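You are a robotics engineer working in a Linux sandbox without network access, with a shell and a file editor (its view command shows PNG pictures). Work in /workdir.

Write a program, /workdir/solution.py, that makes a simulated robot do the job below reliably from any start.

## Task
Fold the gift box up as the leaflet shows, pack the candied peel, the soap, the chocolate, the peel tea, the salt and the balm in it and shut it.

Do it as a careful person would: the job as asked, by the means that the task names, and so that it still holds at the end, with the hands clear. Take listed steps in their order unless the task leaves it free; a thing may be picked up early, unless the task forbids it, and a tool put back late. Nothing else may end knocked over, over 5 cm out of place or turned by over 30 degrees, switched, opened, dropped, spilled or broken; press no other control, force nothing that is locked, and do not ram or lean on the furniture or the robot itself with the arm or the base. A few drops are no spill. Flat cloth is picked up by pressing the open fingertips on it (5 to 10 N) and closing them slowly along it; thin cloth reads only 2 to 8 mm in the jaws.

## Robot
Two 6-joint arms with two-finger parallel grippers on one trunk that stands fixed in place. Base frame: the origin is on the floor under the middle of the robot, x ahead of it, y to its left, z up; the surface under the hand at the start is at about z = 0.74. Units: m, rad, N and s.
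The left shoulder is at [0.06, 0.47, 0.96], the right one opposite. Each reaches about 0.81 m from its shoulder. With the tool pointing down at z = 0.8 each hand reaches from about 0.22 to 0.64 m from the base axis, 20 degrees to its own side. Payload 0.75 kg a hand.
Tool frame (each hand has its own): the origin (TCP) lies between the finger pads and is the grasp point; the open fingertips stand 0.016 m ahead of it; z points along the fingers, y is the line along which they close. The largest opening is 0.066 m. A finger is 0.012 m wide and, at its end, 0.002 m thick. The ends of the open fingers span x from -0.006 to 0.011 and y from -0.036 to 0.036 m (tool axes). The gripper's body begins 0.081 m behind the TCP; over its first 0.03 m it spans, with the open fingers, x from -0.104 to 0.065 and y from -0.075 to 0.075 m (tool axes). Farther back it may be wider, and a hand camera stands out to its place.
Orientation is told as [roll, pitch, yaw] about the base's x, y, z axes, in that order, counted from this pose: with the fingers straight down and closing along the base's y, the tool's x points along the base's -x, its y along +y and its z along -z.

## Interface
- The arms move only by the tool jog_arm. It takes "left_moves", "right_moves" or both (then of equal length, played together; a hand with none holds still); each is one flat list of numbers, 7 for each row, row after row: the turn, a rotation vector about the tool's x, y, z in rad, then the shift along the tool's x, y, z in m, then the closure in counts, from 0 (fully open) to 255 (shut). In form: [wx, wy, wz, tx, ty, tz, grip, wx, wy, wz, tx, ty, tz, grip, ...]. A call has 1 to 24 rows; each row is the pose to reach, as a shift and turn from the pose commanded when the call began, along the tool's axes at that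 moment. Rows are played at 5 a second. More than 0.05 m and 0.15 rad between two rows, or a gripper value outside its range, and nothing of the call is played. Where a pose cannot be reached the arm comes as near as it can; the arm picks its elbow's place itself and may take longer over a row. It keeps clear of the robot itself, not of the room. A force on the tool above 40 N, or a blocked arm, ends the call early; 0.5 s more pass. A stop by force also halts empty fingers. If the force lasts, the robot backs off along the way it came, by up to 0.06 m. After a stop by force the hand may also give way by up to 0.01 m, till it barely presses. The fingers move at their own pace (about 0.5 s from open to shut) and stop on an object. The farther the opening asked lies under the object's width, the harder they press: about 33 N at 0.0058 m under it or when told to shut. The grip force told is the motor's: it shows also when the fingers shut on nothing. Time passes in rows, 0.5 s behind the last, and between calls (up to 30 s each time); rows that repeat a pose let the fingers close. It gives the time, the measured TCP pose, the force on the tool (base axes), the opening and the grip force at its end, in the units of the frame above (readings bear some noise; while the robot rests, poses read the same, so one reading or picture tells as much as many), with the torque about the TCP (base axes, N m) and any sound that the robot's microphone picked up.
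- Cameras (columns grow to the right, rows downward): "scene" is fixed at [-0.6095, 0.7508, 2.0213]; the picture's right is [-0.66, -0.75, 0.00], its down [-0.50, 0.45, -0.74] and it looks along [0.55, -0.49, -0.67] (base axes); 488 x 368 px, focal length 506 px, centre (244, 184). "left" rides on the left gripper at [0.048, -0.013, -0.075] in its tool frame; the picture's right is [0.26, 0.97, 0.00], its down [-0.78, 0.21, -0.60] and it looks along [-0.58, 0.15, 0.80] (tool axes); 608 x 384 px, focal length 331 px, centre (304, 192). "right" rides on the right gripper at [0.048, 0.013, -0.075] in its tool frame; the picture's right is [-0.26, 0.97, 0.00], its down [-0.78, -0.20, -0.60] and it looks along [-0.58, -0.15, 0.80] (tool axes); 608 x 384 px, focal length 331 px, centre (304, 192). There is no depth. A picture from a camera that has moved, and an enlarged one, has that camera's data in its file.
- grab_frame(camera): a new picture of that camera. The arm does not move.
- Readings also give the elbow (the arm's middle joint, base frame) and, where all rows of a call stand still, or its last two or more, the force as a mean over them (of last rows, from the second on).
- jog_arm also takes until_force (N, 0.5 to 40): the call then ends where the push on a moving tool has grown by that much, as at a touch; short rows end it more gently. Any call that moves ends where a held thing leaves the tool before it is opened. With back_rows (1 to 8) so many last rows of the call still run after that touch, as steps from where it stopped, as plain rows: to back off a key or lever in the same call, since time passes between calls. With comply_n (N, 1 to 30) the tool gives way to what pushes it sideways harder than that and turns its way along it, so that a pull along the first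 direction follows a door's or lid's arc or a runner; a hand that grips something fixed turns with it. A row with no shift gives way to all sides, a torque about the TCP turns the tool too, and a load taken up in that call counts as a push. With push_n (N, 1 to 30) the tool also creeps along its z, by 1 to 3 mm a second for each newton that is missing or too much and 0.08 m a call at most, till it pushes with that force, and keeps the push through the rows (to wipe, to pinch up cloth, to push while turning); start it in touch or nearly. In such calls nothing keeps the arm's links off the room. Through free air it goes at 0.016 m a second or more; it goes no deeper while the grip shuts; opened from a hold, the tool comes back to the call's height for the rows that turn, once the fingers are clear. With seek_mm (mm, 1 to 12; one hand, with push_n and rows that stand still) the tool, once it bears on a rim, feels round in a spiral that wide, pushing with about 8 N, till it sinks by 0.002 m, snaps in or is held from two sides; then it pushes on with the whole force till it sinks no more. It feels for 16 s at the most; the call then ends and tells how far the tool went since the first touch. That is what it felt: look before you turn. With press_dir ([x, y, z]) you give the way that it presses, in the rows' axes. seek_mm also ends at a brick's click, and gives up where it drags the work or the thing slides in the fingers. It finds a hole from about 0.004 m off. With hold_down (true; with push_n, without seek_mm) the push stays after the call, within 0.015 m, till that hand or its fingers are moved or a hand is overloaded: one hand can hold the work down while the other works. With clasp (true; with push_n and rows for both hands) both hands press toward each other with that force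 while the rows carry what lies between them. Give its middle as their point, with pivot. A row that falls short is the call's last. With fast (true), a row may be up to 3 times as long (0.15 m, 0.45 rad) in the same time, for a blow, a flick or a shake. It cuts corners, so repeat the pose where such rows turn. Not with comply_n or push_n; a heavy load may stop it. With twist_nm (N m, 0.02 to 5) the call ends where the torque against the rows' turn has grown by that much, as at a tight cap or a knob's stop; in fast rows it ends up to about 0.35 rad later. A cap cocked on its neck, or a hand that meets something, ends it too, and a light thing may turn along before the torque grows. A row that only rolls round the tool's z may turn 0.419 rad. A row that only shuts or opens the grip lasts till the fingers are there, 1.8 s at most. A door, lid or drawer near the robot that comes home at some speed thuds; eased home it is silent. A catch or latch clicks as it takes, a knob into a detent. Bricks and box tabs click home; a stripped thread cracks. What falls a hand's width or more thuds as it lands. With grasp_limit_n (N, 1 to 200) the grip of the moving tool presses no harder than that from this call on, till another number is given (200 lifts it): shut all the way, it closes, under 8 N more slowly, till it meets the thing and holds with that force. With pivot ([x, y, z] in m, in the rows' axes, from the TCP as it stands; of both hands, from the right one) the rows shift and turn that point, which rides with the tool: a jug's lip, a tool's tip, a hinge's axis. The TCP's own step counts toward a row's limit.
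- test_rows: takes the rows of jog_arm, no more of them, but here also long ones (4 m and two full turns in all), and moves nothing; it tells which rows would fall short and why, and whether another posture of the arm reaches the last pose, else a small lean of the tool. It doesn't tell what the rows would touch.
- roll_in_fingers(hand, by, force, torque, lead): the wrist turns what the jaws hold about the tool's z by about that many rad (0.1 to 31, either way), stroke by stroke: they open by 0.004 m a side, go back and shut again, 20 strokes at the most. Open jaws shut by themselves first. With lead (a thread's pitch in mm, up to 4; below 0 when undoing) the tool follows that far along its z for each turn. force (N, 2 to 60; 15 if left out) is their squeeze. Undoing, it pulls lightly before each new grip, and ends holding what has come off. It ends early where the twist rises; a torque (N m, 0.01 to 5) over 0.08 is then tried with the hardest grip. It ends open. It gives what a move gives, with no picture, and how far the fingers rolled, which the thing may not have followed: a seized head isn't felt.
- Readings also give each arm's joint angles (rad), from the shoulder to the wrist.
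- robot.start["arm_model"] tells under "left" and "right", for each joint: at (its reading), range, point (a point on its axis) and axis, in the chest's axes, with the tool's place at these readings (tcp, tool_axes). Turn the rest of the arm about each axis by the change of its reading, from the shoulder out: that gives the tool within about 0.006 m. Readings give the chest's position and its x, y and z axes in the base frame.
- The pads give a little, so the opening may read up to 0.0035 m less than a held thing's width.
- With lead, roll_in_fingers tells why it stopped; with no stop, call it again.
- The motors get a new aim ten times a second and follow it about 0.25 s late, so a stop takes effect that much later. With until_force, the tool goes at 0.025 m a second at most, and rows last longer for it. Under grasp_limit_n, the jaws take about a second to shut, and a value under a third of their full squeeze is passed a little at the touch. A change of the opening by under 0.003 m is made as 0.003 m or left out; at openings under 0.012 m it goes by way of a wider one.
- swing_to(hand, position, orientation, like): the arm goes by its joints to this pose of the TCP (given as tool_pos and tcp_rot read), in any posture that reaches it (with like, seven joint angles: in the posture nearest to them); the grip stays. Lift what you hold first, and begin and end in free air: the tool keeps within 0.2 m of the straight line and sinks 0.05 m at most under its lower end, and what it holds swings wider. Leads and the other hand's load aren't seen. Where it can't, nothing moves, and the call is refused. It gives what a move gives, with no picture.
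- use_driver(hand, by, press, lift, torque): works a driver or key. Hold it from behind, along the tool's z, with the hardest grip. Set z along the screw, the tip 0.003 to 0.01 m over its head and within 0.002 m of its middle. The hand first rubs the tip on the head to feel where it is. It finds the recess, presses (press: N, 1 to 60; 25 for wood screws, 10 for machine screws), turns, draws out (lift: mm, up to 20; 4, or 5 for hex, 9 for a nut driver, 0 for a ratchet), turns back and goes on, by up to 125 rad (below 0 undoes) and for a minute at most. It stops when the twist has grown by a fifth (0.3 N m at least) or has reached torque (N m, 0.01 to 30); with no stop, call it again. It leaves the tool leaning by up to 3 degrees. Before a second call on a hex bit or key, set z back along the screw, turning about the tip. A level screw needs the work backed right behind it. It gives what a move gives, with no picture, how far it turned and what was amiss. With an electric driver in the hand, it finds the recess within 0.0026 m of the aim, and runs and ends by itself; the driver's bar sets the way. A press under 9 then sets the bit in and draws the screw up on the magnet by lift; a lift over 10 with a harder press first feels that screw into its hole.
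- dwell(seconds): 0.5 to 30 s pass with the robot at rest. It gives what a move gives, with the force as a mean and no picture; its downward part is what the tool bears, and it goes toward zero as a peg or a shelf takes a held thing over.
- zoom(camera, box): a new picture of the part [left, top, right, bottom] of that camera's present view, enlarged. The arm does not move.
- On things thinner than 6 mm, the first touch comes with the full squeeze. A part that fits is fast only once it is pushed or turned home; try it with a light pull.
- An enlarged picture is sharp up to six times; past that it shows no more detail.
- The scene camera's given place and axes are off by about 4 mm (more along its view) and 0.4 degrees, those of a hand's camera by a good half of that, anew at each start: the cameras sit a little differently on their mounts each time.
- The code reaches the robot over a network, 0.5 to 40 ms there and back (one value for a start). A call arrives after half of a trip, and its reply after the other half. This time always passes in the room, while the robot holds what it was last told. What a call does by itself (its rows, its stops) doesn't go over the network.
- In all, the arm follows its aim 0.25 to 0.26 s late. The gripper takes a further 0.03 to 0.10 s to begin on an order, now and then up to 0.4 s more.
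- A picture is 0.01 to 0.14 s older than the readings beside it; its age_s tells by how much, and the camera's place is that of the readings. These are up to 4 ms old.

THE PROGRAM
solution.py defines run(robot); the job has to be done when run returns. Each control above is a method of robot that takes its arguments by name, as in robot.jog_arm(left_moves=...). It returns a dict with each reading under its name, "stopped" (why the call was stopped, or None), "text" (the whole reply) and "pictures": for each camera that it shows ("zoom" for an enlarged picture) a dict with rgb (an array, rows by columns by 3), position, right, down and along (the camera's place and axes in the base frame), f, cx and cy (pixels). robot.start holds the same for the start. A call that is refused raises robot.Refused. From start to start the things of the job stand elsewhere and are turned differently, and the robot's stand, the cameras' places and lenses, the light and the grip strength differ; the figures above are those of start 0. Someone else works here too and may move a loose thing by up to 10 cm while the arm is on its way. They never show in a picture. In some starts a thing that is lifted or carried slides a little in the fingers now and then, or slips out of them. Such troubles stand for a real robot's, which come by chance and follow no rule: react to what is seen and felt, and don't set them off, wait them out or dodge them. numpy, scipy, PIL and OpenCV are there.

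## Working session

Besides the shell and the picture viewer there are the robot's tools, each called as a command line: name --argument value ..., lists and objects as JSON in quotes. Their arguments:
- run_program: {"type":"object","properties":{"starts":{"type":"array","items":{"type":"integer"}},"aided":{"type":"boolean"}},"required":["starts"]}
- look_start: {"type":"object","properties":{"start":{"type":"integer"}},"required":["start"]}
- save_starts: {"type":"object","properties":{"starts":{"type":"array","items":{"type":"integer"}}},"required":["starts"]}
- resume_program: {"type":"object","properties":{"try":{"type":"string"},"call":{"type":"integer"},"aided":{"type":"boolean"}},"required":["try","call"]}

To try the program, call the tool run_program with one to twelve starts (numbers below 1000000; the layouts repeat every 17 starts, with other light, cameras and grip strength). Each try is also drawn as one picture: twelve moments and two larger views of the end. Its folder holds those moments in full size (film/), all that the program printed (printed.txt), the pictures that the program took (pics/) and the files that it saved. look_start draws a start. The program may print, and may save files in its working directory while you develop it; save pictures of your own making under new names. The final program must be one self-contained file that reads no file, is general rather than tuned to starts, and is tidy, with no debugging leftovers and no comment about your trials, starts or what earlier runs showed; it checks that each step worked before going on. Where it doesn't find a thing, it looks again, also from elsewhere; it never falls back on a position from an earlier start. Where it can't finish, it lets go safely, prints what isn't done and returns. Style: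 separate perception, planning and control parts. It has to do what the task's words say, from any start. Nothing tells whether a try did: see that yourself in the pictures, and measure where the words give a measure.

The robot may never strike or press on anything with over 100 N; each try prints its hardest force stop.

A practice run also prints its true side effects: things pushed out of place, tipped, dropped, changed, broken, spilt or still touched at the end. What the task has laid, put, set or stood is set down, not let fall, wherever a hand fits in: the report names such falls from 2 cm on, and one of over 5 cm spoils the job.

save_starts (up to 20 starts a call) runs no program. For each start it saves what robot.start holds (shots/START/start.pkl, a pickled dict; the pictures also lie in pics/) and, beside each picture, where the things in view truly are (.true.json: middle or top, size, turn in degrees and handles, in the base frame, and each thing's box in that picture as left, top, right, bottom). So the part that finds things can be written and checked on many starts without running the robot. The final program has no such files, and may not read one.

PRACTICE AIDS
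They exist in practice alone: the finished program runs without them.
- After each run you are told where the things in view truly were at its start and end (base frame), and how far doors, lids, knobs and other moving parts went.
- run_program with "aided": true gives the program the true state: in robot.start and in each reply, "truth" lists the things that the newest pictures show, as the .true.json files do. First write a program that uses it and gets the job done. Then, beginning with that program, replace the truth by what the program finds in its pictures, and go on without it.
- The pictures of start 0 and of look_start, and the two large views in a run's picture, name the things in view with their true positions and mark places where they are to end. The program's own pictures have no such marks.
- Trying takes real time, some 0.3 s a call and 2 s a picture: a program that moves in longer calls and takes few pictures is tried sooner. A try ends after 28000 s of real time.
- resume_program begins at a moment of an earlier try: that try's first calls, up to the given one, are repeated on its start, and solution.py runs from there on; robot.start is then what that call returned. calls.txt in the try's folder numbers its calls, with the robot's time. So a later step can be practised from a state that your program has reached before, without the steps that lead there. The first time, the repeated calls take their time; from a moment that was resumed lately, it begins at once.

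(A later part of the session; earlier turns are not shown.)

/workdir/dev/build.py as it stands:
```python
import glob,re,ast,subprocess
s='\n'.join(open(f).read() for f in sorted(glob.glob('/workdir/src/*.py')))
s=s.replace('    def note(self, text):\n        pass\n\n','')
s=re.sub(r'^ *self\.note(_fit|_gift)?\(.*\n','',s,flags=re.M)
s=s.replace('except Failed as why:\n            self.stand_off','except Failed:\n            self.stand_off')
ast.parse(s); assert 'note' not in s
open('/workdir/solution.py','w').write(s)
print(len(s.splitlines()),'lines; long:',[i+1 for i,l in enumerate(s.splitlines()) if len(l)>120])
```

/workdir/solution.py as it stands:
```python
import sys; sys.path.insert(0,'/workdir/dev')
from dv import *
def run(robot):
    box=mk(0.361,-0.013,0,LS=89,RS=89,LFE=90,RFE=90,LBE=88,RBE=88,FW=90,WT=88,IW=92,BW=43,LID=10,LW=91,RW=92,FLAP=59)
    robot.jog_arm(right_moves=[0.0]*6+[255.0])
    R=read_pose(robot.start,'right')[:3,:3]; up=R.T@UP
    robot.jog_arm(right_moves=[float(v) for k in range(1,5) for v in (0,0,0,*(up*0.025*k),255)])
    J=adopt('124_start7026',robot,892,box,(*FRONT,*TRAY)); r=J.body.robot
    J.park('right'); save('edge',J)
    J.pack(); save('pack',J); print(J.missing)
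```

```bash
cd /workdir && ls && ls dev && wc -l src/*.py && python3 dev/build.py && wc -l solution.py && python3 dev/unused.py
```

```text
dev
m.png
m_scene.png
pics
runs
shots
solution.py
src
src_v1
src_v10
src_v2
src_v3
src_v4
src_v5
src_v6
src_v7
src_v8
src_v9
start0
__pycache__
an3.py
an_7003.py
an_7003b.py
an_bl.py
an_bl2.py
an_bl3.py
an_bl4.py
an_cal.py
an_cal2.py
an_col.py
an_det.py
an_ear.py
an_fit.py
an_g.py
an_g2.py
an_g3.py
an_items.py
an_k.py
an_leaf.py
an_low.py
an_near.py
an_reg.py
an_reg2.py
an_reg3.py
an_reg4.py
an_s.py
an_s2.py
an_s3.py
an_s4.py
an_s5.py
an_sag.py
an_same.py
an_t.py
an_tabs.py
an_tip.py
an_top.py
an_views.py
an_vote.py
an_vp.py
an_vp2.py
box.py
build.py
cache
cal_D.pkl
dv.py
e10.py
e10b.py
e11.py
e_tmp.py
ed.py
fake.py
final_v10.py
final_v6.py
final_v7.py
final_v8.py
final_v9.py
fit.py
fl.sh
gap.py
gap2.py
items.py
kin.py
lg.sh
load.py
mkcache.py
mont.py
ortho.py
packonly.py
rp.py
scene_cam.pkl
t1.py
t2.py
t3.py
t4.py
t5.py
t6.py
t7.py
t7016.py
t_cal.py
t_cal2.py
t_drop.py
unused.py
use.sh
x_first.py
x_lid.py
x_lid_062.py
x_lift.py
x_stroke.py
x_top.py
   405 src/a_geometry.py
   525 src/b_perception.py
   260 src/c_control.py
   372 src/d_planning.py
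   696 src/e_job.py
  2258 total
2208 lines; long: []
2208 solution.py
unused top run
default never used pose p
default never overridden in_front near
default never overridden _rim_points step
default never overridden fit_camera reaches
default never overridden likely_cameras count
default never used within_room ahead
default never overridden hide near
default never overridden take depth
default never overridden take width
default never overridden let_go depth
default never overridden square_side end
default never overridden fold_ear end
default never overridden tilt_lid_over end
default never overridden tuck_flap peak
```

```bash
cd /workdir && cat src/e_job.py | sed -n 1,520p
```

```text
# ======================================================================
# Planning: the job, step by step
# ======================================================================

EAR_PLACE = vec(0.368, 0.21, 0.0)
FRONT_PLACE = vec(0.36, 0.025, 0.0)
LID_PLACE = vec(0.415, 0.03, 0.0)
PACKING_PLACE = vec(0.36, -0.02, 0.0)
FRONT = ("front wall", "wall top", "inner wall")
FRONT_STATES = [(0, 0, 60), (20, 0, 55), (36, 5, 52), (52, 32, 72), (90, 85, 95)]
RISING_STATES = [(0, 0), (6, 14), (44, 10)]
SHUTTING_STATES = [(44, 12, 58), (48, 32, 58), (51, 51, 60), (88, 78, 87), (88, 93, 87)]
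TRAY = {"left side": 89, "right side": 89, "left front ear": 90, "right front ear": 90}
ROLL_COURSE = [(0, 55), (8, 80), (13, 105), (25, 120), (60, 120)]
RIDGE_Y, RIDGE_Z = -0.0765, 0.0595
FORMER_X = 0.068
BACKSTOP_Y = HALF_Y + CARD / 2 + 0.0015
SLOTS = {False: [(0.056, -0.024), (-0.056, -0.024), (0.0, 0.034)],
         True: [(0.057, 0.032), (-0.057, 0.032), (0.0, -0.023)]}
GIFT_SPOTS = sorted((vec(x, y, TABLE) for x in np.arange(0.28, 0.73, 0.04) for y in np.arange(-0.54, -0.05, 0.04)),
                    key=lambda spot: apart(spot, (0.4, -0.26)))
GRASP_HEIGHT, GRASP_FORCE, HOVER = 0.007, 4, 0.022


def in_radians(degrees):
    return {name: rad(angle) for name, angle in degrees.items()}


def free_slot(gift, taken):
    """The first slot for a gift of that shape that is clear of the places taken, or else the least crowded."""
    return max(SLOTS[gift.round], key=lambda slot: min([0.04] + [apart(slot, place) for place in taken]))


def lies_at(slot, places):
    return any(apart(slot, place) < 0.015 for place in places)


class Job(Moves):
    """The leaflet's steps, each tried until it is seen to be done."""

    def __init__(self, body):
        super().__init__(body)
        self.missing = []

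    # ---- the sides and their ears ----

    def fold_sides(self):
        shift = vec(0.335, 0.145 - 0.09 * self.box.place[2], 0) - self.box.point(-HALF_X, 0.04)
        allowed = max(past_leaflet(self.box.corners()), 0)
        shift[0] -= max(past_leaflet(self.box.moved(shift).corners()) - allowed, 0)
        for name, place in (("left side", self.box.moved(shift).place), ("right side", FOLDING_PLACE)):
            self.bring_to(place)
            self.fold_flat_panel(name, place)

    def square_side(self, name, end=146.5):
        """Presses a side down into the box, farther than a stroke takes it, so that it stays upright."""
        arm, crease = self.arms["left"], Crease(self.box, name, 0.03)

        def on_side(degrees):
            along = leaning(-crease.out, np.interp(degrees, (78, 135), (14, 5)))
            return hand_pose(crease.point(degrees, 0.045, CARD / 2 + 0.002), along, self.box.way(1, 0))

        start, force = shifted(on_side(min(crease.fold, 76)), 0.012 * crease.out), 10
        self.go_over("left", start, 0)
        self.move("left", [start])
        self.note(f"  beside {self.box.local(apply(arm.tool, TIP)) * 1000}")
        self.move("left", [on_side(a) for a in np.linspace(78, end, 8)], 0.04)
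        for _ in range(12):
            self.move("left", [Step(push=-force * UP)] * 3)
            force = np.clip(force + 0.7 * (end - crease.angle_of(apply(arm.tool, TIP))), 0, 34)
            self.note(f"  side {crease.angle_of(apply(arm.tool, TIP)):.1f} next {force:.0f} {self.box.local(apply(arm.tool, TIP)) * 1000}")
        self.move("left", [Step(arm.tool, push=0)] + [on_side(a) for a in np.linspace(140, 80, 6)] + [start], 0.05)

    def square_sides(self):
        self.bring_to(EAR_PLACE)
        for name in SIDES:
            ears = [ear for ear in NAMES if PANELS[ear][0] == name]
            for k in tries(4, f"the {name} would not stand upright"):
                self.bring_to(EAR_PLACE, 0.03 / (k + 1), 12 / (k + 1))
                with self.attempt():
                    self.hold_blank(0, -0.11)
                    self.square_side(name)
                    self.box = self.box.folded(in_radians({name: 87} | dict.fromkeys(ears, -12)))
                self.survey("left", 0, 0, [name, *ears])
                self.note(name)
                if self.box.fold(name) > 83:
                    break

    def hold_blank(self, x, y):
        """The right hand presses there on the part of the blank that still lies flat, unless it does so already."""
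        right = self.arms["right"]
        if not right.push.any() or apart(right.tool[:3, 3], self.box.point(x, y)) > 0.04:
            self.park("left")
            self.press("right", x, y, 15, 38)

    def fold_ear(self, name, end=155):
        """Grips an ear, turns it well past square, holds it there and brings it back to where it rests."""
        wall, (x, y), _, _ = PANELS[name]
        across, along = np.sign(x), np.sign(y)

        def states(*degrees):
            return [self.box.folded({wall: rad(89.5), name: rad(a)}) for a in np.linspace(*degrees, 8)]

        there, back = states(max(self.box.fold(name), -22), end), states(end, rest_after(end) - 4)
        grip = self.take("left", name, (across * 0.131, along * 0.119, 0), (-across, 0), there, 20)
        self.move("left", [grip.on(box) for box in there], 0.05)
        self.make_good("left", grip.on(there[-1]))
        self.body.wait(6.0)
        self.note("  turned")
        self.check_grip("left", name)
        self.box = self.box.folded({name: back[-1].angles[name]})
        self.move("left", [grip.on(box) for box in back], 0.05)
        self.let_go("left")

    def fold_ears(self):
        for name, hold in (("left back ear", -0.06), ("right back ear", -0.06), ("right front ear", -0.06),
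                           ("left front ear", 0.07)):
            for k in tries(4, f"the {name} would not fold"):
                self.bring_to(EAR_PLACE, 0.03 / (k + 1), 12 / (k + 1))
                with self.attempt():
                    self.hold_blank(hold, -0.175)
                    self.fold_ear(name)
                self.survey("left", 0, 0, [name])
                self.note(name)
                if self.box.fold(name) > 76:
                    break
        self.park("right")

    # ---- the front wall ----

    def front(self, wall, top, inner):
        return self.box.folded(in_radians(dict(zip(FRONT, (wall, top, inner)))))

    def raise_front_wall(self):
        """Grips the inner wall and lifts the front wall by it, long enough for its crease to set."""
        wall, inner = self.box.fold("front wall"), self.box.fold("inner wall")
        there = [self.front(a, 0, b) for a, b in np.linspace((wall, inner), (70, 46), 9)]
        back = [self.front(a, 0, b) for a, b in np.linspace((70, 46), (40, 54), 4)]
        grip = self.take("right", "inner wall", (-0.05, -0.185, 0), (0, 1), there, 20)
        self.move("right", [grip.on(box) for box in there], 0.05)
        self.make_good("right", grip.on(there[-1]))
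        self.body.wait(6.0)
        self.note("  raised")
        self.move("right", [grip.on(box) for box in back], 0.05)
        self.box = back[-1]
        self.let_go("right")

    def under_front_wall(self, degrees, force=0, off=0.0):
        """The open right hand with its lower fingertip on the front wall, folded by that angle."""
        crease, inward = Crease(self.box, "front wall", FORMER_X), self.box.way(0, 1)
        tip = crease.point(degrees, 0.053 - 0.0003 * self.box.fold("wall top"), CARD / 2 + off)
        return Step(hand_pose(tip, leaning(inward, 52), inward, pad_end(-1, OPEN)), OPEN,
                    force * crease.way(degrees + 90))

    def former(self, top, inner):
        """One fingertip on the upright front wall and the other on the inner wall, with its creases so folded."""
        box, inward = self.front(90, top, inner), self.box.way(0, 1)
        tip = Crease(box, "front wall", FORMER_X).point(90, 0.033)
        span = Crease(box, "inner wall", FORMER_X).point(inner, 0.026) - tip
        lean = np.clip(np.degrees(np.arctan2(span @ UP, span @ inward)), -3, 52)
        gap = min(np.linalg.norm(span), OPEN)
        return Step(hand_pose(tip, leaning(inward, lean), inward, pad_end(-1, gap)), gap,
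                    5 * inward - 3 * np.sin(rad(top + inner)) * UP)

    def roll_front_wall(self):
        """One finger stands the front wall up against the ears; the other then draws the inner wall over and down."""
        right, wall = self.arms["right"], self.box.fold("front wall")
        under = self.under_front_wall(wall, off=0.006).tool
        start = shifted(under, -0.05 * under[:3, 2])
        self.body.limit_grip("right", 30)
        self.go_over("right", start, OPEN)
        self.move("right", [start])
        self.make_good("right", start, within=0.002)
        self.move("right", [under], 0.05)
        self.note("  ready")
        self.move("right", [self.under_front_wall(a, f) for a, f in np.linspace((wall, 1), (94, 6), 8)], 0.04)
        self.box = self.box.moved(self.box.way(0, self.box.local(apply(right.tool, pad_end(-1, right.width)))[1]
                                               + HALF_Y + CARD / 2))
        self.note(f"  up {self.box.place * 1000}")
        self.move("right", [self.former(*ROLL_COURSE[0])], 0.03)
        for first, last in zip(ROLL_COURSE, ROLL_COURSE[1:]):
            self.move("right", [self.former(*state) for state in np.linspace(first, last, 8)], 0.04)
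            self.note(f"  formed {np.round(last[:3])}")
        self.move("right", [Step(width=0)] * 8)
        self.body.wait(3.0)
        self.note("  squeezed")
        self.check_front_held()
        self.move("right", [Step(right.tool, push=0)], 0.02)
        self.box = self.front(90, 35, 128).folded(in_radians(TRAY))

    def check_front_held(self):
        if not 0.005 < self.arms["right"].width < 0.024:
            raise Failed("the front wall is not between the fingers")

    def press_tabs_home(self):
        """The left fingers press on the wall's top, beside the right ones that hold it folded, till the tabs click."""
        self.survey("left", -0.03, 0.01, distance=0.3, slope=54)
        self.note("  seen")
        self.check_front_held()
        T = hand_pose(self.box.point(-0.078, RIDGE_Y, RIDGE_Z), leaning(self.box.way(0.18, -1), 31), self.box.way(1, 0))
        away = shifted(T, self.box.way(0, 0.06, 0.05))
        self.go_over("left", away, 0)
        self.move("left", [shifted(T, 0.012 * UP)])
        self.make_good("left", shifted(T, 0.012 * UP))
        self.move("left", [shifted(self.arms["left"].goal, -0.012 * UP)], 0.02)
        clicks = self.body.clicks
        self.move("left", [Step(push=-force * UP) for force in (5, 10, 15)], 0.02)
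        for _ in range(4):
            for squeeze, force in ((30, 15), (14, 24), (8, 29), (5, 32)):
                self.body.limit_grip("right", squeeze)
                self.move("left", [Step(push=-force * UP)] * 10)
                self.note(f"  squeeze {squeeze} push {force}")
            if self.body.clicks > clicks:
                break
        self.body.wait(4.0)
        self.move("left", [Step(self.arms["left"].tool, push=0), shifted(T, 0.012 * UP), away])
        self.let_go("right", 0.03)

    def bear_on_ridge(self, T):
        """The shut right fingers come down on the front wall's top in that pose, and go on pressing lightly."""
        self.go_over("right", T, 0, 0.14)
        self.move("right", [shifted(T, 0.012 * UP)])
        self.make_good("right", shifted(T, 0.012 * UP))
        down = shifted(self.arms["right"].goal, -0.012 * UP)
        self.move("right", [down, Step(push=-6 * UP), Step(push=-12 * UP)], 0.03)

    def press_inner_edge(self, force):
        right, along = self.arms["right"], self.box.way(1, 0)
        T = hand_pose(self.box.point(0, RIDGE_Y + 0.001, RIDGE_Z), leaning(along, 8), -along)
        self.bear_on_ridge(T)
        self.note(f"  on top {self.box.local(apply(right.tool, TIP)) * 1000}")
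        if right.tool[2, 3] < T[2, 3] - 0.005:
            raise Failed("the fingers missed the wall's top")
        self.move("right", [Step(push=-push * UP) for push in np.linspace(15, force, 6)], 0.02)
        self.body.wait(14.0)
        self.note(f"  levelled {self.box.local(apply(right.tool, TIP)) * 1000}")
        self.move("right", [Step(right.tool, push=0), shifted(T, 0.012 * UP)], 0.03)

    def level_wall_top(self):
        """The tabs take before the wall's top is quite level, so its inner edge is pressed down the rest of the way."""
        self.park("left")
        for force in (30, 27, 24):
            with self.attempt():
                self.press_inner_edge(force)
                break
            self.survey("right", 0, 0, distance=0.33)
        self.park("right")

    def fold_front(self):
        self.fold_flat_panel("inner wall", EAR_PLACE)
        for k in tries(5, "the front wall would not lock"):
            self.bring_to(FRONT_PLACE, 0.009)
            with self.attempt():
                self.press("left", 0, 0.04, 15, 35)
                self.survey("right", 0, -0.1, ["inner wall"] if self.box.fold("front wall") < 28 else ())
                self.note("front held")
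                for _ in range(3):
                    if self.box.fold("front wall") > 28:
                        self.roll_front_wall()
                        self.press_tabs_home()
                        break
                    self.raise_front_wall()
                    self.survey("right", 0, -0.07, ["front wall", "inner wall"])
                    self.note("front raised")
            self.park("right")
            self.survey("left", 0, -0.04, guesses=[self.front(*state) for state in FRONT_STATES], slope=58)
            self.note("front")
            if self.box.fold("front wall") > 84 and (self.body.clicks or k > 1):
                break
        self.box = self.front(*FRONT_STATES[-1]).folded(in_radians(TRAY))
        self.firm = (*FRONT, *TRAY)
        self.level_wall_top()

    # ---- the back wall and the lid ----

    def crease_lid(self):
        """Creases the lid's wings and its flap while the lid still lies on the table."""
        for name in ("left lid wing", "right lid wing", "lid flap"):
            self.bring_to(LID_PLACE, 0.016, 5)
            self.fold_flat_panel(name, LID_PLACE)

    def hold_by_ridge(self):
        """The back of a right finger, which cannot dig in as a tip does, presses on the front wall's top."""
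        T = hand_pose(self.box.point(0, RIDGE_Y + 0.008, RIDGE_Z), leaning(self.box.way(0, 1), 62), self.box.way(0, 1))
        self.bear_on_ridge(T)

    def back(self, wall, lid, flap=None):
        return self.box.folded(in_radians({"back wall": wall, "lid": lid} | ({"lid flap": flap} if flap else {})))

    def from_behind(self, point, lean):
        """The left hand's pose with its shut fingertips at that point, pointing toward the box's front."""
        return hand_pose(point, leaning(self.box.way(0, -1), lean), self.box.way(0, 1, -1))

    def behind_lid(self, wall, lid, radius, lean=72):
        return self.from_behind(Crease(self.back(wall, lid), "lid").point(lid, radius, CARD / 2 + 0.002), lean)

    def lift_lid(self):
        """Lifts the lid by its flap, so that it stays far enough off the table for a finger to get under it."""
        there = [self.back(0.3 * a, 0.7 * a) for a in np.linspace(self.box.fold("back wall", "lid"), 46, 6)]
        back = [self.back(0.3 * a, 0.7 * a) for a in np.linspace(46, 18, 4)]
        grip = self.take("left", "lid flap", (0.0, 0.315, 0), (0, -1), there)
        self.move("left", [grip.on(box) for box in there], 0.08)
        self.make_good("left", grip.on(there[-1]), within=0.003)
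        self.body.wait(5.0)
        self.note("  lifted")
        self.move("left", [grip.on(box) for box in back], 0.08)
        self.box = back[-1]
        self.let_go("left")
        self.note("  let go")

    def push_back_wall_up(self):
        """The left fingers get under the lid, work down to its crease and push the back wall upright."""
        scoop = [self.from_behind(self.box.point(0, y, z), lean) for y, z, lean in
                 ((0.315, 0.012, 45), (0.272, 0.012, 45), (0.258, 0.06, 70), (0.215, 0.07, 75), (0.165, 0.06, 72))]
        self.go_over("left", scoop[0], 0, 0.14)
        self.move("left", scoop, 0.07)
        self.note("  under")
        for wall, lid in ((30, 36), (45, 33), (60, 32), (75, 30), (90, 28)):
            T = self.behind_lid(wall, lid, 0.048)
            self.move("left", [T], 0.05)
            self.make_good("left", T, within=0.003)
            self.note(f"  wall {wall} {lid}")
        self.body.wait(6.0)
        self.note("  held")
        self.move("left", [self.behind_lid(70, 22, 0.048), self.behind_lid(45, 12, 0.055)], 0.08)
        self.box = self.back(48, 12)

    def leave_lid(self):
        """The left hand comes straight back, out of the way of a lid that springs open."""
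        here = self.arms["left"].tool
        out = shifted(here, self.box.way(0, 0.24 - self.box.local(apply(here, TIP))[1]))
        if self.box.local(apply(here, TIP))[1] < 0.23:
            with self.attempt():
                self.move("left", [out, shifted(out, self.box.way(0, 0.02, 0.08))], 0.1)

    def raise_back_wall(self):
        self.bring_to(PACKING_PLACE, 0.008, 3)
        for _ in tries(4, "the back wall would not stand up"):
            with self.attempt():
                self.hold_by_ridge()
                if self.box.fold("back wall", "lid") < 18:
                    self.lift_lid()
                self.push_back_wall_up()
            self.leave_lid()
            self.survey("right", 0, 0.03, ["back wall", "lid"], 0.33, [self.back(*state) for state in RISING_STATES])
            self.note("back wall")
            if self.box.fold("back wall") > 30:
                return

    # ---- packing ----

    def filled_places(self, view):
        """The places on the box's floor where that view shows gifts."""
        gifts = find_gifts(view, self.box.point(0, 0, CARD / 2), 0.11)
        self.note(f"packed {[(n[:4], np.round(self.box.local(g.foot)[:2] * 1000).tolist()) for n, g in gifts.items()]}")
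        return [self.box.local(gift.foot) for gift in gifts.values() if self.box.holds(gift.foot)]

    def look_into_box(self, expected):
        """The places in the box where gifts lie; while there are too few, it looks again from elsewhere."""
        places = self.filled_places(self.survey("right", 0, 0, distance=0.33))
        for way, slope in ((None, 66), (self.box.way(1, 0.3), 78)):
            if len(places) < expected:
                view = self.view_of("right", self.box.point(0.01, 0.015), 0.38, way, slope)
                places += [place for place in self.filled_places(view) if not lies_at(place, places)]
        return places

    def look_for_gifts(self, names, distance):
        """Looks over the table from that distance, until those gifts have been seen or all of it has."""
        gifts, unseen, views = {}, GIFT_SPOTS, []
        while unseen and len(gifts) < len(names):
            slope = int(np.interp(apart(unseen[0], SHOULDER["right"]), (0.22, 0.38), (82, 66)))
            view = self.view_of("right", unseen[0], distance, slope=slope)
            views.append(view)
            for gift in find_gifts(view, unseen[0], 0.25, names, self.box).values():
                gifts = {name: other for name, other in gifts.items() if apart(other.foot, gift.foot) > 0.03}
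                gifts[gift.name] = gift
            unseen = [spot for spot in unseen[1:] if apart(spot, unseen[0]) > 0.2 or not view.shows(spot, 0.05)]
        return gifts if names[0] in gifts else gifts | self.look_for_stray(names[0], views, gifts.values())

    def look_for_stray(self, name, views, others):
        """Looks closer wherever those views show a gift's colour, in case it has tumbled and hides its label."""
        tried = []
        for spot in (spot for view in views for spot in colour_spots(view, name, self.box, others)):
            beside = spot[1] < self.box.place[1] and not self.box.holds(spot) and past_leaflet(spot[None]) < 0.02
            if beside and all(apart(spot, other) > 0.04 for other in tried):
                tried.append(spot)
                if gift := self.examine(name, spot, others):
                    return {name: gift}
        return {}

    def examine(self, name, spot, others):
        """That gift, whichever way up it is, if close looks from two sides show it at that spot."""
        views = [self.view_of("right", spot, 0.26, turn(rad(a) * UP) @ outward("right", spot)) for a in (-50, 50)]
        labelled = {gift.name: gift for view in views for gift in find_gifts(view, spot, 0.03).values()
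                    if apart(gift.foot, spot) < 0.027}
        gift = labelled.get(name) if labelled else fit_stray(views, name, spot, self.box, others)
        self.note(f"examined {name} {spot} {gift}")
        return gift

    def grasp_pose(self, foot, way, lean):
        """The right hand round a gift, leaning toward `way` and closing across it."""
        return hand_pose(foot + GRASP_HEIGHT * UP, leaning(way, lean), np.cross(UP, way))

    def can_grasp(self, foot, way, lean, others):
        """Whether the arm reaches that grasp, with the hand clear of the leaflet, the box and the other gifts."""
        T = self.grasp_pose(foot, way, lean)
        corners = apply(T, np.vstack(hand_hulls(OPEN)))
        tips = [apply(T, pad_end(side, OPEN + 0.008)) for side in (1, -1)]
        return (all(self.arms["right"].at_ease(shifted(T, height * UP)) for height in (0, 0.08))
                and within_room(T, max(past_leaflet(foot[None]) + 0.03, 0))
                and not any(self.box.holds(corner, 0.004) for corner in corners if corner[2] < TABLE + RIDGE_Z + 0.006)
                and all(other.gap_to(tip) > 0.008 for other in others for tip in tips))

    def plain_grasp(self, gift, others):
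        """The way and lean of a grasp with which the gift can go into the box, if there is room for one."""
        out = outward("right", gift.foot)
        ways = [turn(rad(a) * UP) @ out for a in range(-120, 121, 30)] if gift.round else [gift.along, -gift.along]
        grasps = [(way, lean) for lean in (12, 18) for way in sorted(ways, key=lambda way: -way @ out)]
        return next((grasp for grasp in grasps if self.can_grasp(gift.foot, *grasp, others)), None)

    def sight(self, gift, within):
        """The gift, if its label is now seen that near to where it was; one that shows no label is taken on trust."""
        if gift.stance != LABEL_UP:
            return gift
        seen = find_gifts(self.body.look("right"), gift.foot, 0.02, [gift.name]).get(gift.name)
        self.note_gift(gift, seen)
        return seen if seen and apart(seen.foot, gift.foot) < within else None

    def glance(self, gift, T):
        """The gift as it is seen from over the grasp T or, where the light blinds that view, from beside it."""
        hovers = [T @ pose(p=shift) for shift in ((0, 0, -0.07), (0, 0.04, -0.11), (0, -0.04, -0.11))]
        self.go_over("right", hovers[0], OPEN)
        for hover in filter(self.arms["right"].reaches, hovers):
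            self.move("right", [hover])
            if seen := self.sight(gift, 0.022):
                return seen
        raise Failed(f"the {gift.name} is no longer where it was")

    def hover(self, T, speed):
        self.move("right", [shifted(T, HOVER * UP)], speed)
        self.make_good("right", shifted(T, HOVER * UP))

    def lower(self, speed):
        """The hovering right hand comes down; tells whether nothing lay in its way."""
        arm = self.arms["right"]
        self.move("right", [shifted(arm.goal, -HOVER * UP)], speed)
        return arm.tool[2, 3] < arm.goal[2, 3] + 0.008

    def close_in(self, gift, way, lean):
        """Hovers over a gift and gives the pose that grips it; starts over where a last look from there misses it."""
        for _ in range(2):
            gift = self.glance(gift, self.grasp_pose(gift.foot, way, lean))
            if not gift.round:
                way = max((turn(rad(a) * UP) @ gift.along for a in range(0, 360, 90)), key=way.dot)
            T = self.grasp_pose(gift.foot, way, lean)
            self.hover(T, 0.1)
            if self.sight(gift, 0.005):
                break
        return T

    def pick(self, gift, way, lean):
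        """Grips a gift and tells how high the fingertips are over its foot."""
        arm = self.arms["right"]
        self.body.limit_grip("right", GRASP_FORCE)
        T = self.close_in(gift, way, lean)
        if not self.lower(0.05):
            raise Failed(f"the fingers came down on the {gift.name}")
        self.make_good("right", T)
        self.move("right", [Step(width=0)] * 9)
        self.note("  picked")
        if not gift.kind.width - 0.005 < arm.width < gift.kind.length + 0.003:
            raise Failed(f"the {gift.name} is not in the fingers")
        return apply(arm.tool, TIP)[2] - gift.foot[2]

    def set_down(self, foot, way, lean, height, over):
        """Carries the held gift at the height `over`, sets it down and lets it go."""
        arm = self.arms["right"]
        T = shifted(self.grasp_pose(foot, way, lean), (height - GRASP_HEIGHT - 0.0005) * UP)
        self.go_over("right", T, None, over)
        self.hover(T, 0.08)
        if not self.holds_gift():
            raise Failed("the gift slipped out of the fingers")
        if self.lower(0.04):
            self.make_good("right", T, ways=(0, 0, 1))
        self.note("  down")
        self.move("right", [Step(width=min(arm.width + 0.007, OPEN))] * 5)
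        self.move("right", [shifted(arm.goal, 0.02 * UP)], 0.05)

    def holds_gift(self):
        return self.arms["right"].grip == 0 and self.arms["right"].width > 0.03

    def transfer(self, gift, grasp, foot, new_grasp, over):
        """Takes a gift to another place; where the way there is barred, it goes back to its old one."""
        height = self.pick(gift, *grasp)
        try:
            self.set_down(foot, *new_grasp, height, over)
        finally:
            if self.holds_gift():
                self.set_down(gift.foot, *grasp, height, over)

    def fetch(self, gift, others, handlings):
        """Takes a gift to a free spot near by, by the first of those ways with a first and a last lean that can."""
        spots = [vec(x, y, gift.foot[2]) for x in np.arange(0.34, 0.53, 0.03) for y in np.arange(-0.48, -0.17, 0.03)]
        spots = [spot for spot in sorted(spots, key=lambda spot: apart(spot, gift.foot) + apart(spot, (0.43, -0.3)))
                 if all(apart(spot, other.foot) > 0.08 for other in others)]
        for way, lean, new_lean in (how for how in handlings if self.can_grasp(gift.foot, *how[:2], others)):
            for spot, R in product(spots, [turn(rad(a) * UP) for a in (0, 40, -40, 80, -80)]):
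                there = gift._replace(foot=spot, along=R @ gift.along)
                if self.can_grasp(spot, R @ way, new_lean, others) and self.plain_grasp(there, others):
                    self.note(f"fetch {way} {lean} {new_lean} {spot} {R @ way}")
                    self.transfer(gift, (way, lean), spot, (R @ way, new_lean), spot[2] + 0.06 - TABLE)
                    return there
        raise Failed(f"the {gift.name} is out of reach")

    def lay_flat(self, gift, others):
        """Sets a gift that stands on its edge down aslant, so that it sinks on its back or else on its label."""
        handlings = [(face * side * gift.along, *leans[::side])
                     for face in (1, -1) for leans in ((0, 42), (-16, 26)) for side in (1, -1)]
        spot = self.fetch(gift, others, handlings).foot
```

```bash
cd /workdir && cat src/e_job.py | sed -n 520,700p
```

```text
        spot = self.fetch(gift, others, handlings).foot
        laid = self.examine(gift.name, vec(*spot[:2], TABLE), others)
        if not laid or laid.stance == ON_EDGE:
            raise Failed(f"the {gift.name} would not lie flat")
        return laid

    def stow(self, gift, others, slot):
        """Takes a gift to that slot of the box; one that lies far out or hemmed in goes by way of a free spot."""
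        if gift.stance == ON_EDGE:
            gift = self.lay_flat(gift, others)
        if not self.plain_grasp(gift, others):
            ways = [turn(rad(a) * UP) @ gift.along for a in range(0, 360, 30 if gift.round else 90)]
            ways.sort(key=outward("right", gift.foot).dot, reverse=True)
            gift = self.fetch(gift, others, [(way, lean, lean) for lean in (12, 18, 24, 28, 34, 40, 0) for way in ways])
        way, lean = self.plain_grasp(gift, others)
        self.transfer(gift, (way, lean), self.box.point(*slot, CARD / 2), (self.box.way(1, 0), lean), 0.095)
        return gift

    def pack(self):
        """A gift is packed once its label is seen in the box or, if that is underneath, once it is set down there."""
        self.park("left")
        loose, filled, inside = {}, {}, self.look_into_box(0)
        for count, name in enumerate(GIFTS):
            for k in tries(9, f"the {name} could not be packed"):
                if name not in loose:
                    loose = self.look_for_gifts(list(GIFTS)[count:] if k < 4 else [name], (0.38, 0.3, 0.43)[k % 3])
                if name in loose:
                    others, loose = loose, {}
                    gift = others.pop(name)
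                    filled.pop(name, None)
                    slot = filled[name] = free_slot(gift, [*inside, *filled.values()])
                    with self.attempt():
                        gift, loose = self.stow(gift, others.values(), slot), others
                        if gift.stance == LABEL_DOWN:
                            break
                    before, inside = inside, self.look_into_box(count + 1)
                    if len(inside) > count or (lies_at(slot, inside) and not lies_at(slot, before)):
                        break
                elif name in filled and k >= 3:
                    self.missing.append(name)
                    break
        if len(inside) == len(GIFTS):
            self.missing.clear()

    # ---- shutting ----

    def tilt_lid_over(self, end=62):
        """The left fingers stand the back wall up and push the lid over, till its flap hangs above the front wall."""
        wall, lid = self.box.fold("back wall"), self.box.fold("lid")
        near = shifted(self.behind_lid(wall, lid, 0.052), self.box.way(0, 0.01))
        far = shifted(near, self.box.way(0, 0.08))
        self.go_over("left", shifted(far, self.box.way(0, 0.02)), 0, 0.17)
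        self.move("left", [far, near], 0.1)
        course = np.r_[np.linspace((wall, lid, 0.052), (89, max(lid, 28), 0.052), 5),
                       np.linspace((89, max(lid, 28), 0.052), (89, end, 0.08), 5)[1:]]
        self.move("left", [self.behind_lid(*state) for state in course], 0.05)
        self.note("  tilted")
        self.box = self.back(89, end)

    def leave_ridge(self):
        here = self.arms["right"].tool
        self.move("right", [Step(here, push=0)] + [shifted(here, self.box.way(0, y, z)) for y, z in
                                                   ((-0.004, 0.005), (-0.06, 0.01), (-0.07, 0.12))], 0.08)

    def tucker(self, lid, flap, off=0.0, force=0):
        """The open right hand astride the flap's crease: one fingertip on the lid, the other on the flap."""
        box = self.back(90, lid, flap)
        upper = Crease(box, "lid").point(lid, 0.127)
        span = upper - Crease(box, "lid flap").point(flap, 0.03, CARD / 2 + off)
        gap = min(np.linalg.norm(span), OPEN)
        return Step(hand_pose(upper, np.cross(span, box.way(1, 0)), span, pad_end(1, gap)), gap, box.way(0, force))

    def on_lid(self, lid):
        """The open right hand with just one fingertip on the lid."""
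        point, inward = Crease(self.back(90, lid), "lid").point(lid, 0.127), self.box.way(0, 1)
        return Step(hand_pose(point, leaning(inward, 20), inward, pad_end(1, 0.06)), 0.06, 0)

    def take_over_lid(self):
        """The right hand comes down astride the flap's crease and holds the lid in the left one's stead."""
        lid, flap = self.box.fold("back wall", "lid") - 90, self.box.fold("lid flap")
        steps = [self.tucker(a, flap, 0.006) for a in np.linspace(max(lid - 2, 54), max(lid + 2, 64), 4)]
        over = shifted(steps[0].tool, 0.015 * UP)
        self.go_over("right", over, steps[0].width, 0.17)
        self.move("right", [over])
        self.make_good("right", over, within=0.002)
        self.move("right", steps, 0.05)
        self.note("  on lid")

    def feel_back_wall(self):
        """Learns from the left fingers, which lie against the back wall, how far the box has slid."""
        y = self.box.local(apply(self.arms["left"].tool, TIP))[1]
        self.box = self.box.moved(self.box.way(0, y - BACKSTOP_Y))

    def back_the_box(self):
        """The left fingers leave the lid and stand against the back wall, to take what the flap pushes back."""
        left, T = self.arms["left"], self.from_behind(self.box.point(0, BACKSTOP_Y, 0.047), 70)
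        near = shifted(T, self.box.way(0, 0.03))
        self.move("left", [shifted(left.tool, self.box.way(0, 0.02, 0.01)),
                           shifted(near, self.box.way(0, 0.005, 0.04)), near], 0.08)
        self.make_good("left", near, within=0.002)
        self.note("  behind")
        self.move("left", [shifted(left.goal, self.box.way(0, -0.03))], 0.03)
        self.make_good("left", T, ways=(0, 1, 0), within=0.002)
        self.feel_back_wall()
        self.note("  backstop")

    def tuck_flap(self, peak=106):
        """Bends the flap under and lowers the lid till the flap's edge is behind the front wall."""
        right = self.arms["right"]
        for lid, flap, force in ((65, 80, 1), (66, peak, 2)):
            self.move("right", [self.tucker(lid, flap, force=force)], 0.03)
            self.feel_back_wall()
            step = self.tucker(lid, flap)
            self.make_good("right", step.tool, pad_end(-1, step.width), (0, 1, 1), 0.0015)
            self.note(f"  tuck {lid} {flap}")
        lead = right.goal[:3, 3] - step.tool[:3, 3]
        steps = self.tucker(71, peak), self.tucker(76, peak - 4)
        self.move("right", [Step(shifted(step.tool, lead), step.width) for step in steps], 0.03)
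        self.note("  in")

    def press_lid_home(self):
        right, shut = self.arms["right"], self.on_lid(91)
        self.move("right", [self.on_lid(76), self.on_lid(84), shut], 0.03)
        self.make_good("right", shut.tool, pad_end(1, shut.width), (0, 0, 1))
        self.body.wait(8.0)
        self.note("  down")
        self.leave_lid()
        self.note("  left off")
        self.move("right", [shifted(right.goal, 0.005 * UP), shifted(right.goal, 0.04 * UP)], 0.02)
        self.move("right", [shifted(right.goal, self.box.way(0, -0.08, 0.03))], 0.08)
        self.note("  right off")

    def shut(self):
        for _ in tries(4, "the lid would not stay shut"):
            with self.attempt():
                if self.box.fold("back wall", "lid") < 155:
                    self.hold_by_ridge()
                    self.tilt_lid_over()
                    self.leave_ridge()
                    self.survey("right", 0, -0.02, ["lid"], 0.36, slope=50)
                    self.note("half shut")
                    self.take_over_lid()
                    self.back_the_box()
                    self.tuck_flap()
                else:
                    self.go_over("right", self.on_lid(76).tool, self.on_lid(76).width, 0.15)
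                self.press_lid_home()
            self.leave_lid()
            self.park("left")
            self.body.wait(5.0)
            self.survey("right", 0, 0, ["back wall", "lid"], 0.32, [self.back(*state) for state in SHUTTING_STATES],
                        way=self.box.way(1, 0), slope=58)
            self.note("shut")
            if self.box.fold("back wall", "lid") > 175:
                break
        self.park("right")


STEPS = {"finding the flat box": Job.get_bearings, "folding the sides up": Job.fold_sides,
         "squaring the sides": Job.square_sides, "folding the ears in": Job.fold_ears,
         "folding and locking the front wall": Job.fold_front, "creasing the lid's wings and flap": Job.crease_lid,
         "raising the back wall": Job.raise_back_wall, "packing the gifts": Job.pack, "shutting the lid": Job.shut}


def run(robot):
    job, left = Job(Body(robot)), list(STEPS)
    try:
        while left:
            STEPS[left[0]](job)
            del left[0]
        print("The box is folded and shut." if job.missing else "The box is folded, packed and shut.")
    except (Failed, robot.Refused) as why:
        print(f"Stopped because {why}. Not done: {', '.join(left)}.")
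        with suppress(Failed, robot.Refused):
            job.stand_off()
    for name in job.missing:
        print(f"Perhaps not done: packing the {name}, which was seen neither in the box nor on the table.")
```

```bash
cd /workdir && sed -n 290,525p src/b_perception.py
```

```text
        box = fit_box(view, box, doubt | dict.fromkeys(names, 15), slack, (30, 20, 12, 6))[0]
        guesses = [box]
        for name in names:
            guesses.append(search_fold(view, guesses[-1], name, range(-45 if "ear" in name else 0, 125, 3)))
        fits = [fit_box(view, guess, doubt | dict.fromkeys(names, 10), 0.004, (12, 8, 6, 4, 3, 3))
                for guess in (guesses[0], guesses[-1])]
        return max(fits, key=lambda fit: fit[1].found - 0.5 * fit[1].shown)

    def merit(fit):
        """A box looks much the same from all four sides, so one that seems to have spun must agree far better."""
        return fit[1].share - 0.25 * (abs(wrap(fit[0].place[2] - box.place[2])) > rad(45))

    fits = [fitted(box, 0.01)]
    if fits[0][1].share < 0.85:
        fits += [fitted(guess, 0.015) for guess in search_box(view, box)]
    return max(fits, key=merit)


def likeliest_box(view, guesses, names, firm):
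    """The fit, of those from several guesses at the box's folds, that covers the card seen best."""
    return max((follow_box(view, guess, names, firm) for guess in guesses), key=lambda fit: cover(view, fit[0]))


def white_patches(whiteness):
    """Outlines of the patches that are whiter than what lies round them, with coarse or only fine print filled in."""
    soft = cv2.GaussianBlur(whiteness, (0, 0), 0.7)
    for size in (7, 3):
        white = cv2.morphologyEx(soft, cv2.MORPH_CLOSE, cv2.getStructuringElement(cv2.MORPH_ELLIPSE, (size, size)))
        brightest = cv2.dilate(white, np.ones((21, 21), np.uint8))
        for share in (0.6, 0.7, 0.8, 0.9):
            yield from cv2.findContours(np.uint8(white > share * brightest), cv2.RETR_LIST, cv2.CHAIN_APPROX_NONE)[0]


def find_gifts(view, middle, half, names=GIFTS, outside=None):
    """Those of the named gifts that lie within `half` of a point, at its height and outside that box, by name."""
    cell, top = 0.001, middle[2] + GIFT_HEIGHT
    steps = np.arange(-half - 0.04, half + 0.04, cell)
    points = np.stack(np.broadcast_arrays(middle[0] + steps[None], middle[1] + steps[:, None], top), -1)
    uv = view.project(points)
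    rgb, seen = sample(view.rgb.astype(np.float32), uv), sample(1 - view.hidden, uv) > 0.99
    found = []
    for outline in white_patches(rgb.min(2) * seen):
        m = cv2.moments(cv2.convexHull(outline))
        if not 550 < m["m00"] < 1300:
            continue
        centre = vec(m["m10"], m["m01"]) / m["m00"]
        along = np.linalg.eigh([[m["mu20"], m["mu11"]], [m["mu11"], m["mu02"]]])[1][:, 1]
        axes = np.array([along, [-along[1], along[0]]])
        length, width = np.ptp((outline[:, 0] - centre) @ axes.T, axis=0) + 1

        def colour(xs, ys):
            return sample(rgb, centre + np.array([(x, y) for x in xs for y in ys], float) @ axes)

        paper = np.percentile(colour(range(-18, 19, 3), range(-7, 8, 2)), 75, axis=0) + 1
        flanks = [np.median(colour((-13, -11, -9, -7, 7, 9, 11, 13), side * vec(13, 14.5, 16)), axis=0) / paper
                  for side in (1, -1)]
        hues, tints, shades = cv2.cvtColor(np.float32([flanks]), cv2.COLOR_RGB2HSV)[0].T
        whole = sample(np.float32(seen), centre + np.outer((1, -1), along) * (length / 2 + 1.5)).min() > 0.5
        foot = middle + [*(steps[0] + centre * cell), 0]
        elsewhere = foot[0] < TABLE_EDGE or (outside and outside.holds(foot))
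        if tints.min() < 0.1 or not 14 < width < 26 or not whole or elsewhere:
            continue
        for name in names:
            kind = GIFTS[name]
            misfit = np.r_[np.degrees(wrap(rad(hues - kind.hue))) / (15 if kind.hue < 90 else 30),
                           (shades - kind.shade) / 0.2, (length * cell + 0.0015 - kind.length) / 0.003]
            found.append((misfit @ misfit, Gift(name, foot, vec(*along, 0))))
    gifts = {}
    for misfit, gift in sorted(found, key=lambda item: item[0]):
        if misfit < 9 and gift.name not in gifts and all(apart(gift.foot, g.foot) > 0.02 for g in gifts.values()):
            gifts[gift.name] = gift
    return gifts


def colour_mask(view, name, box, others):
    """Where a view shows the colour of that gift, apart from the box and the other gifts."""
    for other in others:
        view.hide(apply(inverse(view.camera), other.corners()), 3)
    rgb = cv2.GaussianBlur(np.float32(view.rgb * np.exp(view.cast * vec(0, 0.5, 1))), (0, 0), 1.0)
    hue, tint, _ = cv2.split(cv2.cvtColor(rgb + 6, cv2.COLOR_RGB2HSV))
    free = view.hidden + cv2.dilate(box_mask(view, box), np.ones((9, 9))) == 0
    mask = np.uint8((abs(wrap(rad(hue - GIFTS[name].hue))) < rad(25)) & (tint > 0.24) & free)
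    return cv2.morphologyEx(mask, cv2.MORPH_OPEN, np.ones((5, 5)))


def colour_spots(view, name, box, others):
    """The spots on the table where a view shows something of about that gift's colour and size."""
    _, _, stats, centres = cv2.connectedComponentsWithStats(colour_mask(view, name, box, others))
    for area, point in zip(stats[1:, cv2.CC_STAT_AREA], view.point_at(centres[1:], TABLE + GIFT_HEIGHT)):
        if 0.0005 < area * (apply(inverse(view.camera), point)[2] / view.f) ** 2 < 0.005 and point[0] > TABLE_EDGE:
            yield point - GIFT_HEIGHT * UP


def overlap(outline, pixels):
    """The share that a convex outline has in common with the one round those pixels."""
    other = cv2.convexHull(np.float32(pixels))
    common = cv2.intersectConvexConvex(outline, other)[0]
    return common / (cv2.contourArea(outline) + cv2.contourArea(other) - common)


def label_side(views, masks, middle, across):
    """The way that a gift on its edge faces: of the two ways `across` it, the one on which it lacks its colour."""
    patch, vote = np.array(list(product((-3, 0, 3), repeat=2))), 0
    for view, mask in zip(views, masks):
        facing = across @ unit(view.camera[:3, 3] - middle)
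        uv = view.project(middle + np.sign(facing) * GIFT_HEIGHT / 2 * across)
        vote += facing * (0.5 - sample(np.float32(mask), uv + patch).mean())
    return across if vote > 0 else -across


def fit_stray(views, name, spot, box, others):
    """The gift at that spot which does not show its label from above, if a stance of it fits its outlines."""
    masks, outlines = [colour_mask(view, name, box, others) for view in views], []
    for view, mask in zip(views, masks):
        pixels = np.argwhere(mask)[:, ::-1]
        pixels = pixels[apart(view.point_at(pixels, TABLE + GIFT_HEIGHT).T, spot) < 0.06]
        if len(pixels) < 300:
            return None
        outlines.append(cv2.convexHull(np.float32(pixels)))
    centres, fits = [vec(m["m10"], m["m01"]) / m["m00"] for m in map(cv2.moments, outlines)], []
    for axes, yaw in product(((0, 1, 2), (2, 0, 1), (2, 1, 0)), rad(np.arange(0, 180, 3))):
        R = turn(yaw * UP)
        shape = GIFTS[name].shape[:, axes] @ R.T
        middle = np.mean([view.point_at(uv, TABLE + shape[:, 2].max()) for view, uv in zip(views, centres)], axis=0)
        share = np.mean([overlap(outline, view.project(middle + shape)) for view, outline in zip(views, outlines)])
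        fits.append((share, middle, R[:, 0]))
    share, middle, along = max(fits, key=lambda fit: fit[0])
    if share < 0.7:
        return None
    if middle[2] < TABLE + GIFT_HEIGHT:
        return Gift(name, middle - GIFT_HEIGHT / 2 * UP, along, LABEL_DOWN)
    return Gift(name, middle - 0.7 * GIFT_HEIGHT * UP, label_side(views, masks, middle, along), ON_EDGE)


def finger_edges():
    """Points and ways along the fingers' outline as their own camera sees it, and a point within."""
    y, rows = OPEN / 2, []
    lines = (((0.0008, y, 0.016), (0.0074, y, 0.016), 8),
             ((-0.0014, y + 0.0002, 0.014), (-0.0149, y + 0.0038, -0.024), 16),
             ((0.0095, y + 0.0041, 0.013), (0.0152, y + 0.015, -0.014), 16))
    for side in (vec(1, 1, 1), vec(1, -1, 1)):
        for a, b, n in lines:
            a, b = side * a, side * b
            rows += [[a + t * (b - a), unit(b - a), side * (0.002, y + 0.004, -0.002)] for t in np.linspace(0, 1, n)]
    return np.moveaxis(np.array(rows), 1, 0)


def find_fingertips(views):
    """The camera's mount as told, the middle between the open fingertips as that camera sees it, and how surely."""
    to_camera = inverse(views[0].told_mount)
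    points, ways, within = finger_edges()
    shift, nothing = np.zeros(3), np.zeros(views[0].shape, np.float32)
    for reach in (30, 30, 18, 10, 5, 3, 3):
        Q = apply(to_camera, points) + shift
        uv = views[0].pixels(Q)
        along = views[0].pixels(Q + 1e-3 * ways @ to_camera[:3, :3].T) - uv
        inward = along[:, ::-1] * [1, -1] / np.linalg.norm(along, axis=1, keepdims=True)
        inward *= np.sign(((views[0].pixels(apply(to_camera, within) + shift) - uv) * inward).sum(1))[:, None]
        seen = [view.card_edges(uv, inward, reach, nothing) for view in views]
        J = np.vstack([pixel_rates(views[0], Q, inward)[found] for _, found, _ in seen])
        offsets = np.concatenate([offsets[found] for offsets, found, _ in seen])
        x, information, _ = robust_step(J, offsets, np.eye(3) / 0.003 ** 2, -shift, reach)
        shift += x
    return views[0].told_mount, apply(to_camera, TIP) + shift, information


def whitener(information, noise):
    """Weights for a measurement with that information and some further, independent noise."""
    n = len(information)
    covariance = np.linalg.inv(information + 1e-3 * np.eye(n)) + np.diag(np.square(noise))
    return np.linalg.cholesky(np.linalg.inv(covariance)).T


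def calibrate(sightings, fingertips):
    """The errors of both arms and the blank's place that best explain all sightings, and each one's misfit.

    A sighting is (view, camera pose in the blank's frame, its information, the blank's rough place).
    """
    n = len(ArmErrors.SPREAD)
    weights = [whitener(information / 4, [0.0015] * 3 + [0.0004] * 3) for _, _, information, _ in sightings]
    tip_weights = {hand: whitener(information / 4, [0.0002] * 3) for hand, (*_, information) in fingertips.items()}

    def unpack(x):
        return {hand: ArmErrors(hand, x[k * n:(k + 1) * n]) for k, hand in enumerate(HANDS)}, x[2 * n:]

    def misfit(x):
        errors, place = unpack(x)
        rows = [x[:2 * n] / np.tile(ArmErrors.SPREAD, 2)]
        for hand, (mount, tip, _) in fingertips.items():
            rows.append(tip_weights[hand] @ (apply(inverse(errors[hand].mount(mount)), TIP) - tip))
        for (view, camera, _, _), weight in zip(sightings, weights):
            seen = Box(place).frame @ camera
            rows.append(weight @ twist_of(inverse(seen) @ view.camera_by(errors[view.hand])))
        return np.concatenate(rows)

    x = np.r_[np.zeros(2 * n), np.median([place for *_, place in sightings], axis=0)]
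    x = least_squares(misfit, x, x_scale=0.01, max_nfev=15).x
    x = least_squares(misfit, x, x_scale=0.01, loss="soft_l1", f_scale=2.0, max_nfev=15).x
    rest = np.sqrt((misfit(x)[-6 * len(sightings):].reshape(-1, 6) ** 2).mean(1))
    return (*unpack(x), rest)


def sight_blank(view, guesses):
    """The best sighting of the flat blank from those guesses at it and at the camera's pose, if one agrees."""
    fits = [(*fit, box) for box, camera in guesses if (fit := fit_camera(view, box, camera))]
    camera, information, share, box = max(fits, key=lambda fit: fit[2], default=(None, None, 0, None))
    return (view, inverse(box.frame) @ camera, information, box.place) if share > 0.8 else None


def likely_cameras(view, box, errors, count=3):
    """The camera's poses by such errors of the arm, near the given ones, as put the box best on the card seen."""
    draws = errors.values + ArmErrors.SPREAD * np.random.default_rng(0).normal(size=(120, len(errors.values)))
    cameras = [view.camera_by(ArmErrors(view.hand, values)) for values in draws]
    return sorted(cameras, key=lambda camera: -cover(view, box, camera))[:count]


def calibrate_on_blank(views):
    """The arms' errors and the flat blank's place from views of it, or None where they don't agree."""
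    fingertips = {hand: find_fingertips([view for view in views if view.hand == hand]) for hand in HANDS}
    sightings = [sight_blank(view, [(box, view.camera) for box in search_box(view, Box(FOLDING_PLACE), 4)])
                 for view in views]
    for k in range(4):
        sightings = [found for found in sightings if found]
        if not sightings:
            return None
        errors, place, rest = calibrate(sightings, fingertips)
        while rest.max() > 2.5 and len(sightings) > 1:
            del sightings[rest.argmax()]
            errors, place, rest = calibrate(sightings, fingertips)
        box, count = Box(place), min(sum(view.hand == hand for view, *_ in sightings) for hand in HANDS)
        if k > 0 and count >= 8 - k:
            return errors, box
        sightings = [sight_blank(view, [(box, view.camera_by(errors[view.hand]))])
                     or sight_blank(view, [(box, camera) for camera in likely_cameras(view, box, errors[view.hand])])
                     for view in views]
    return None
```

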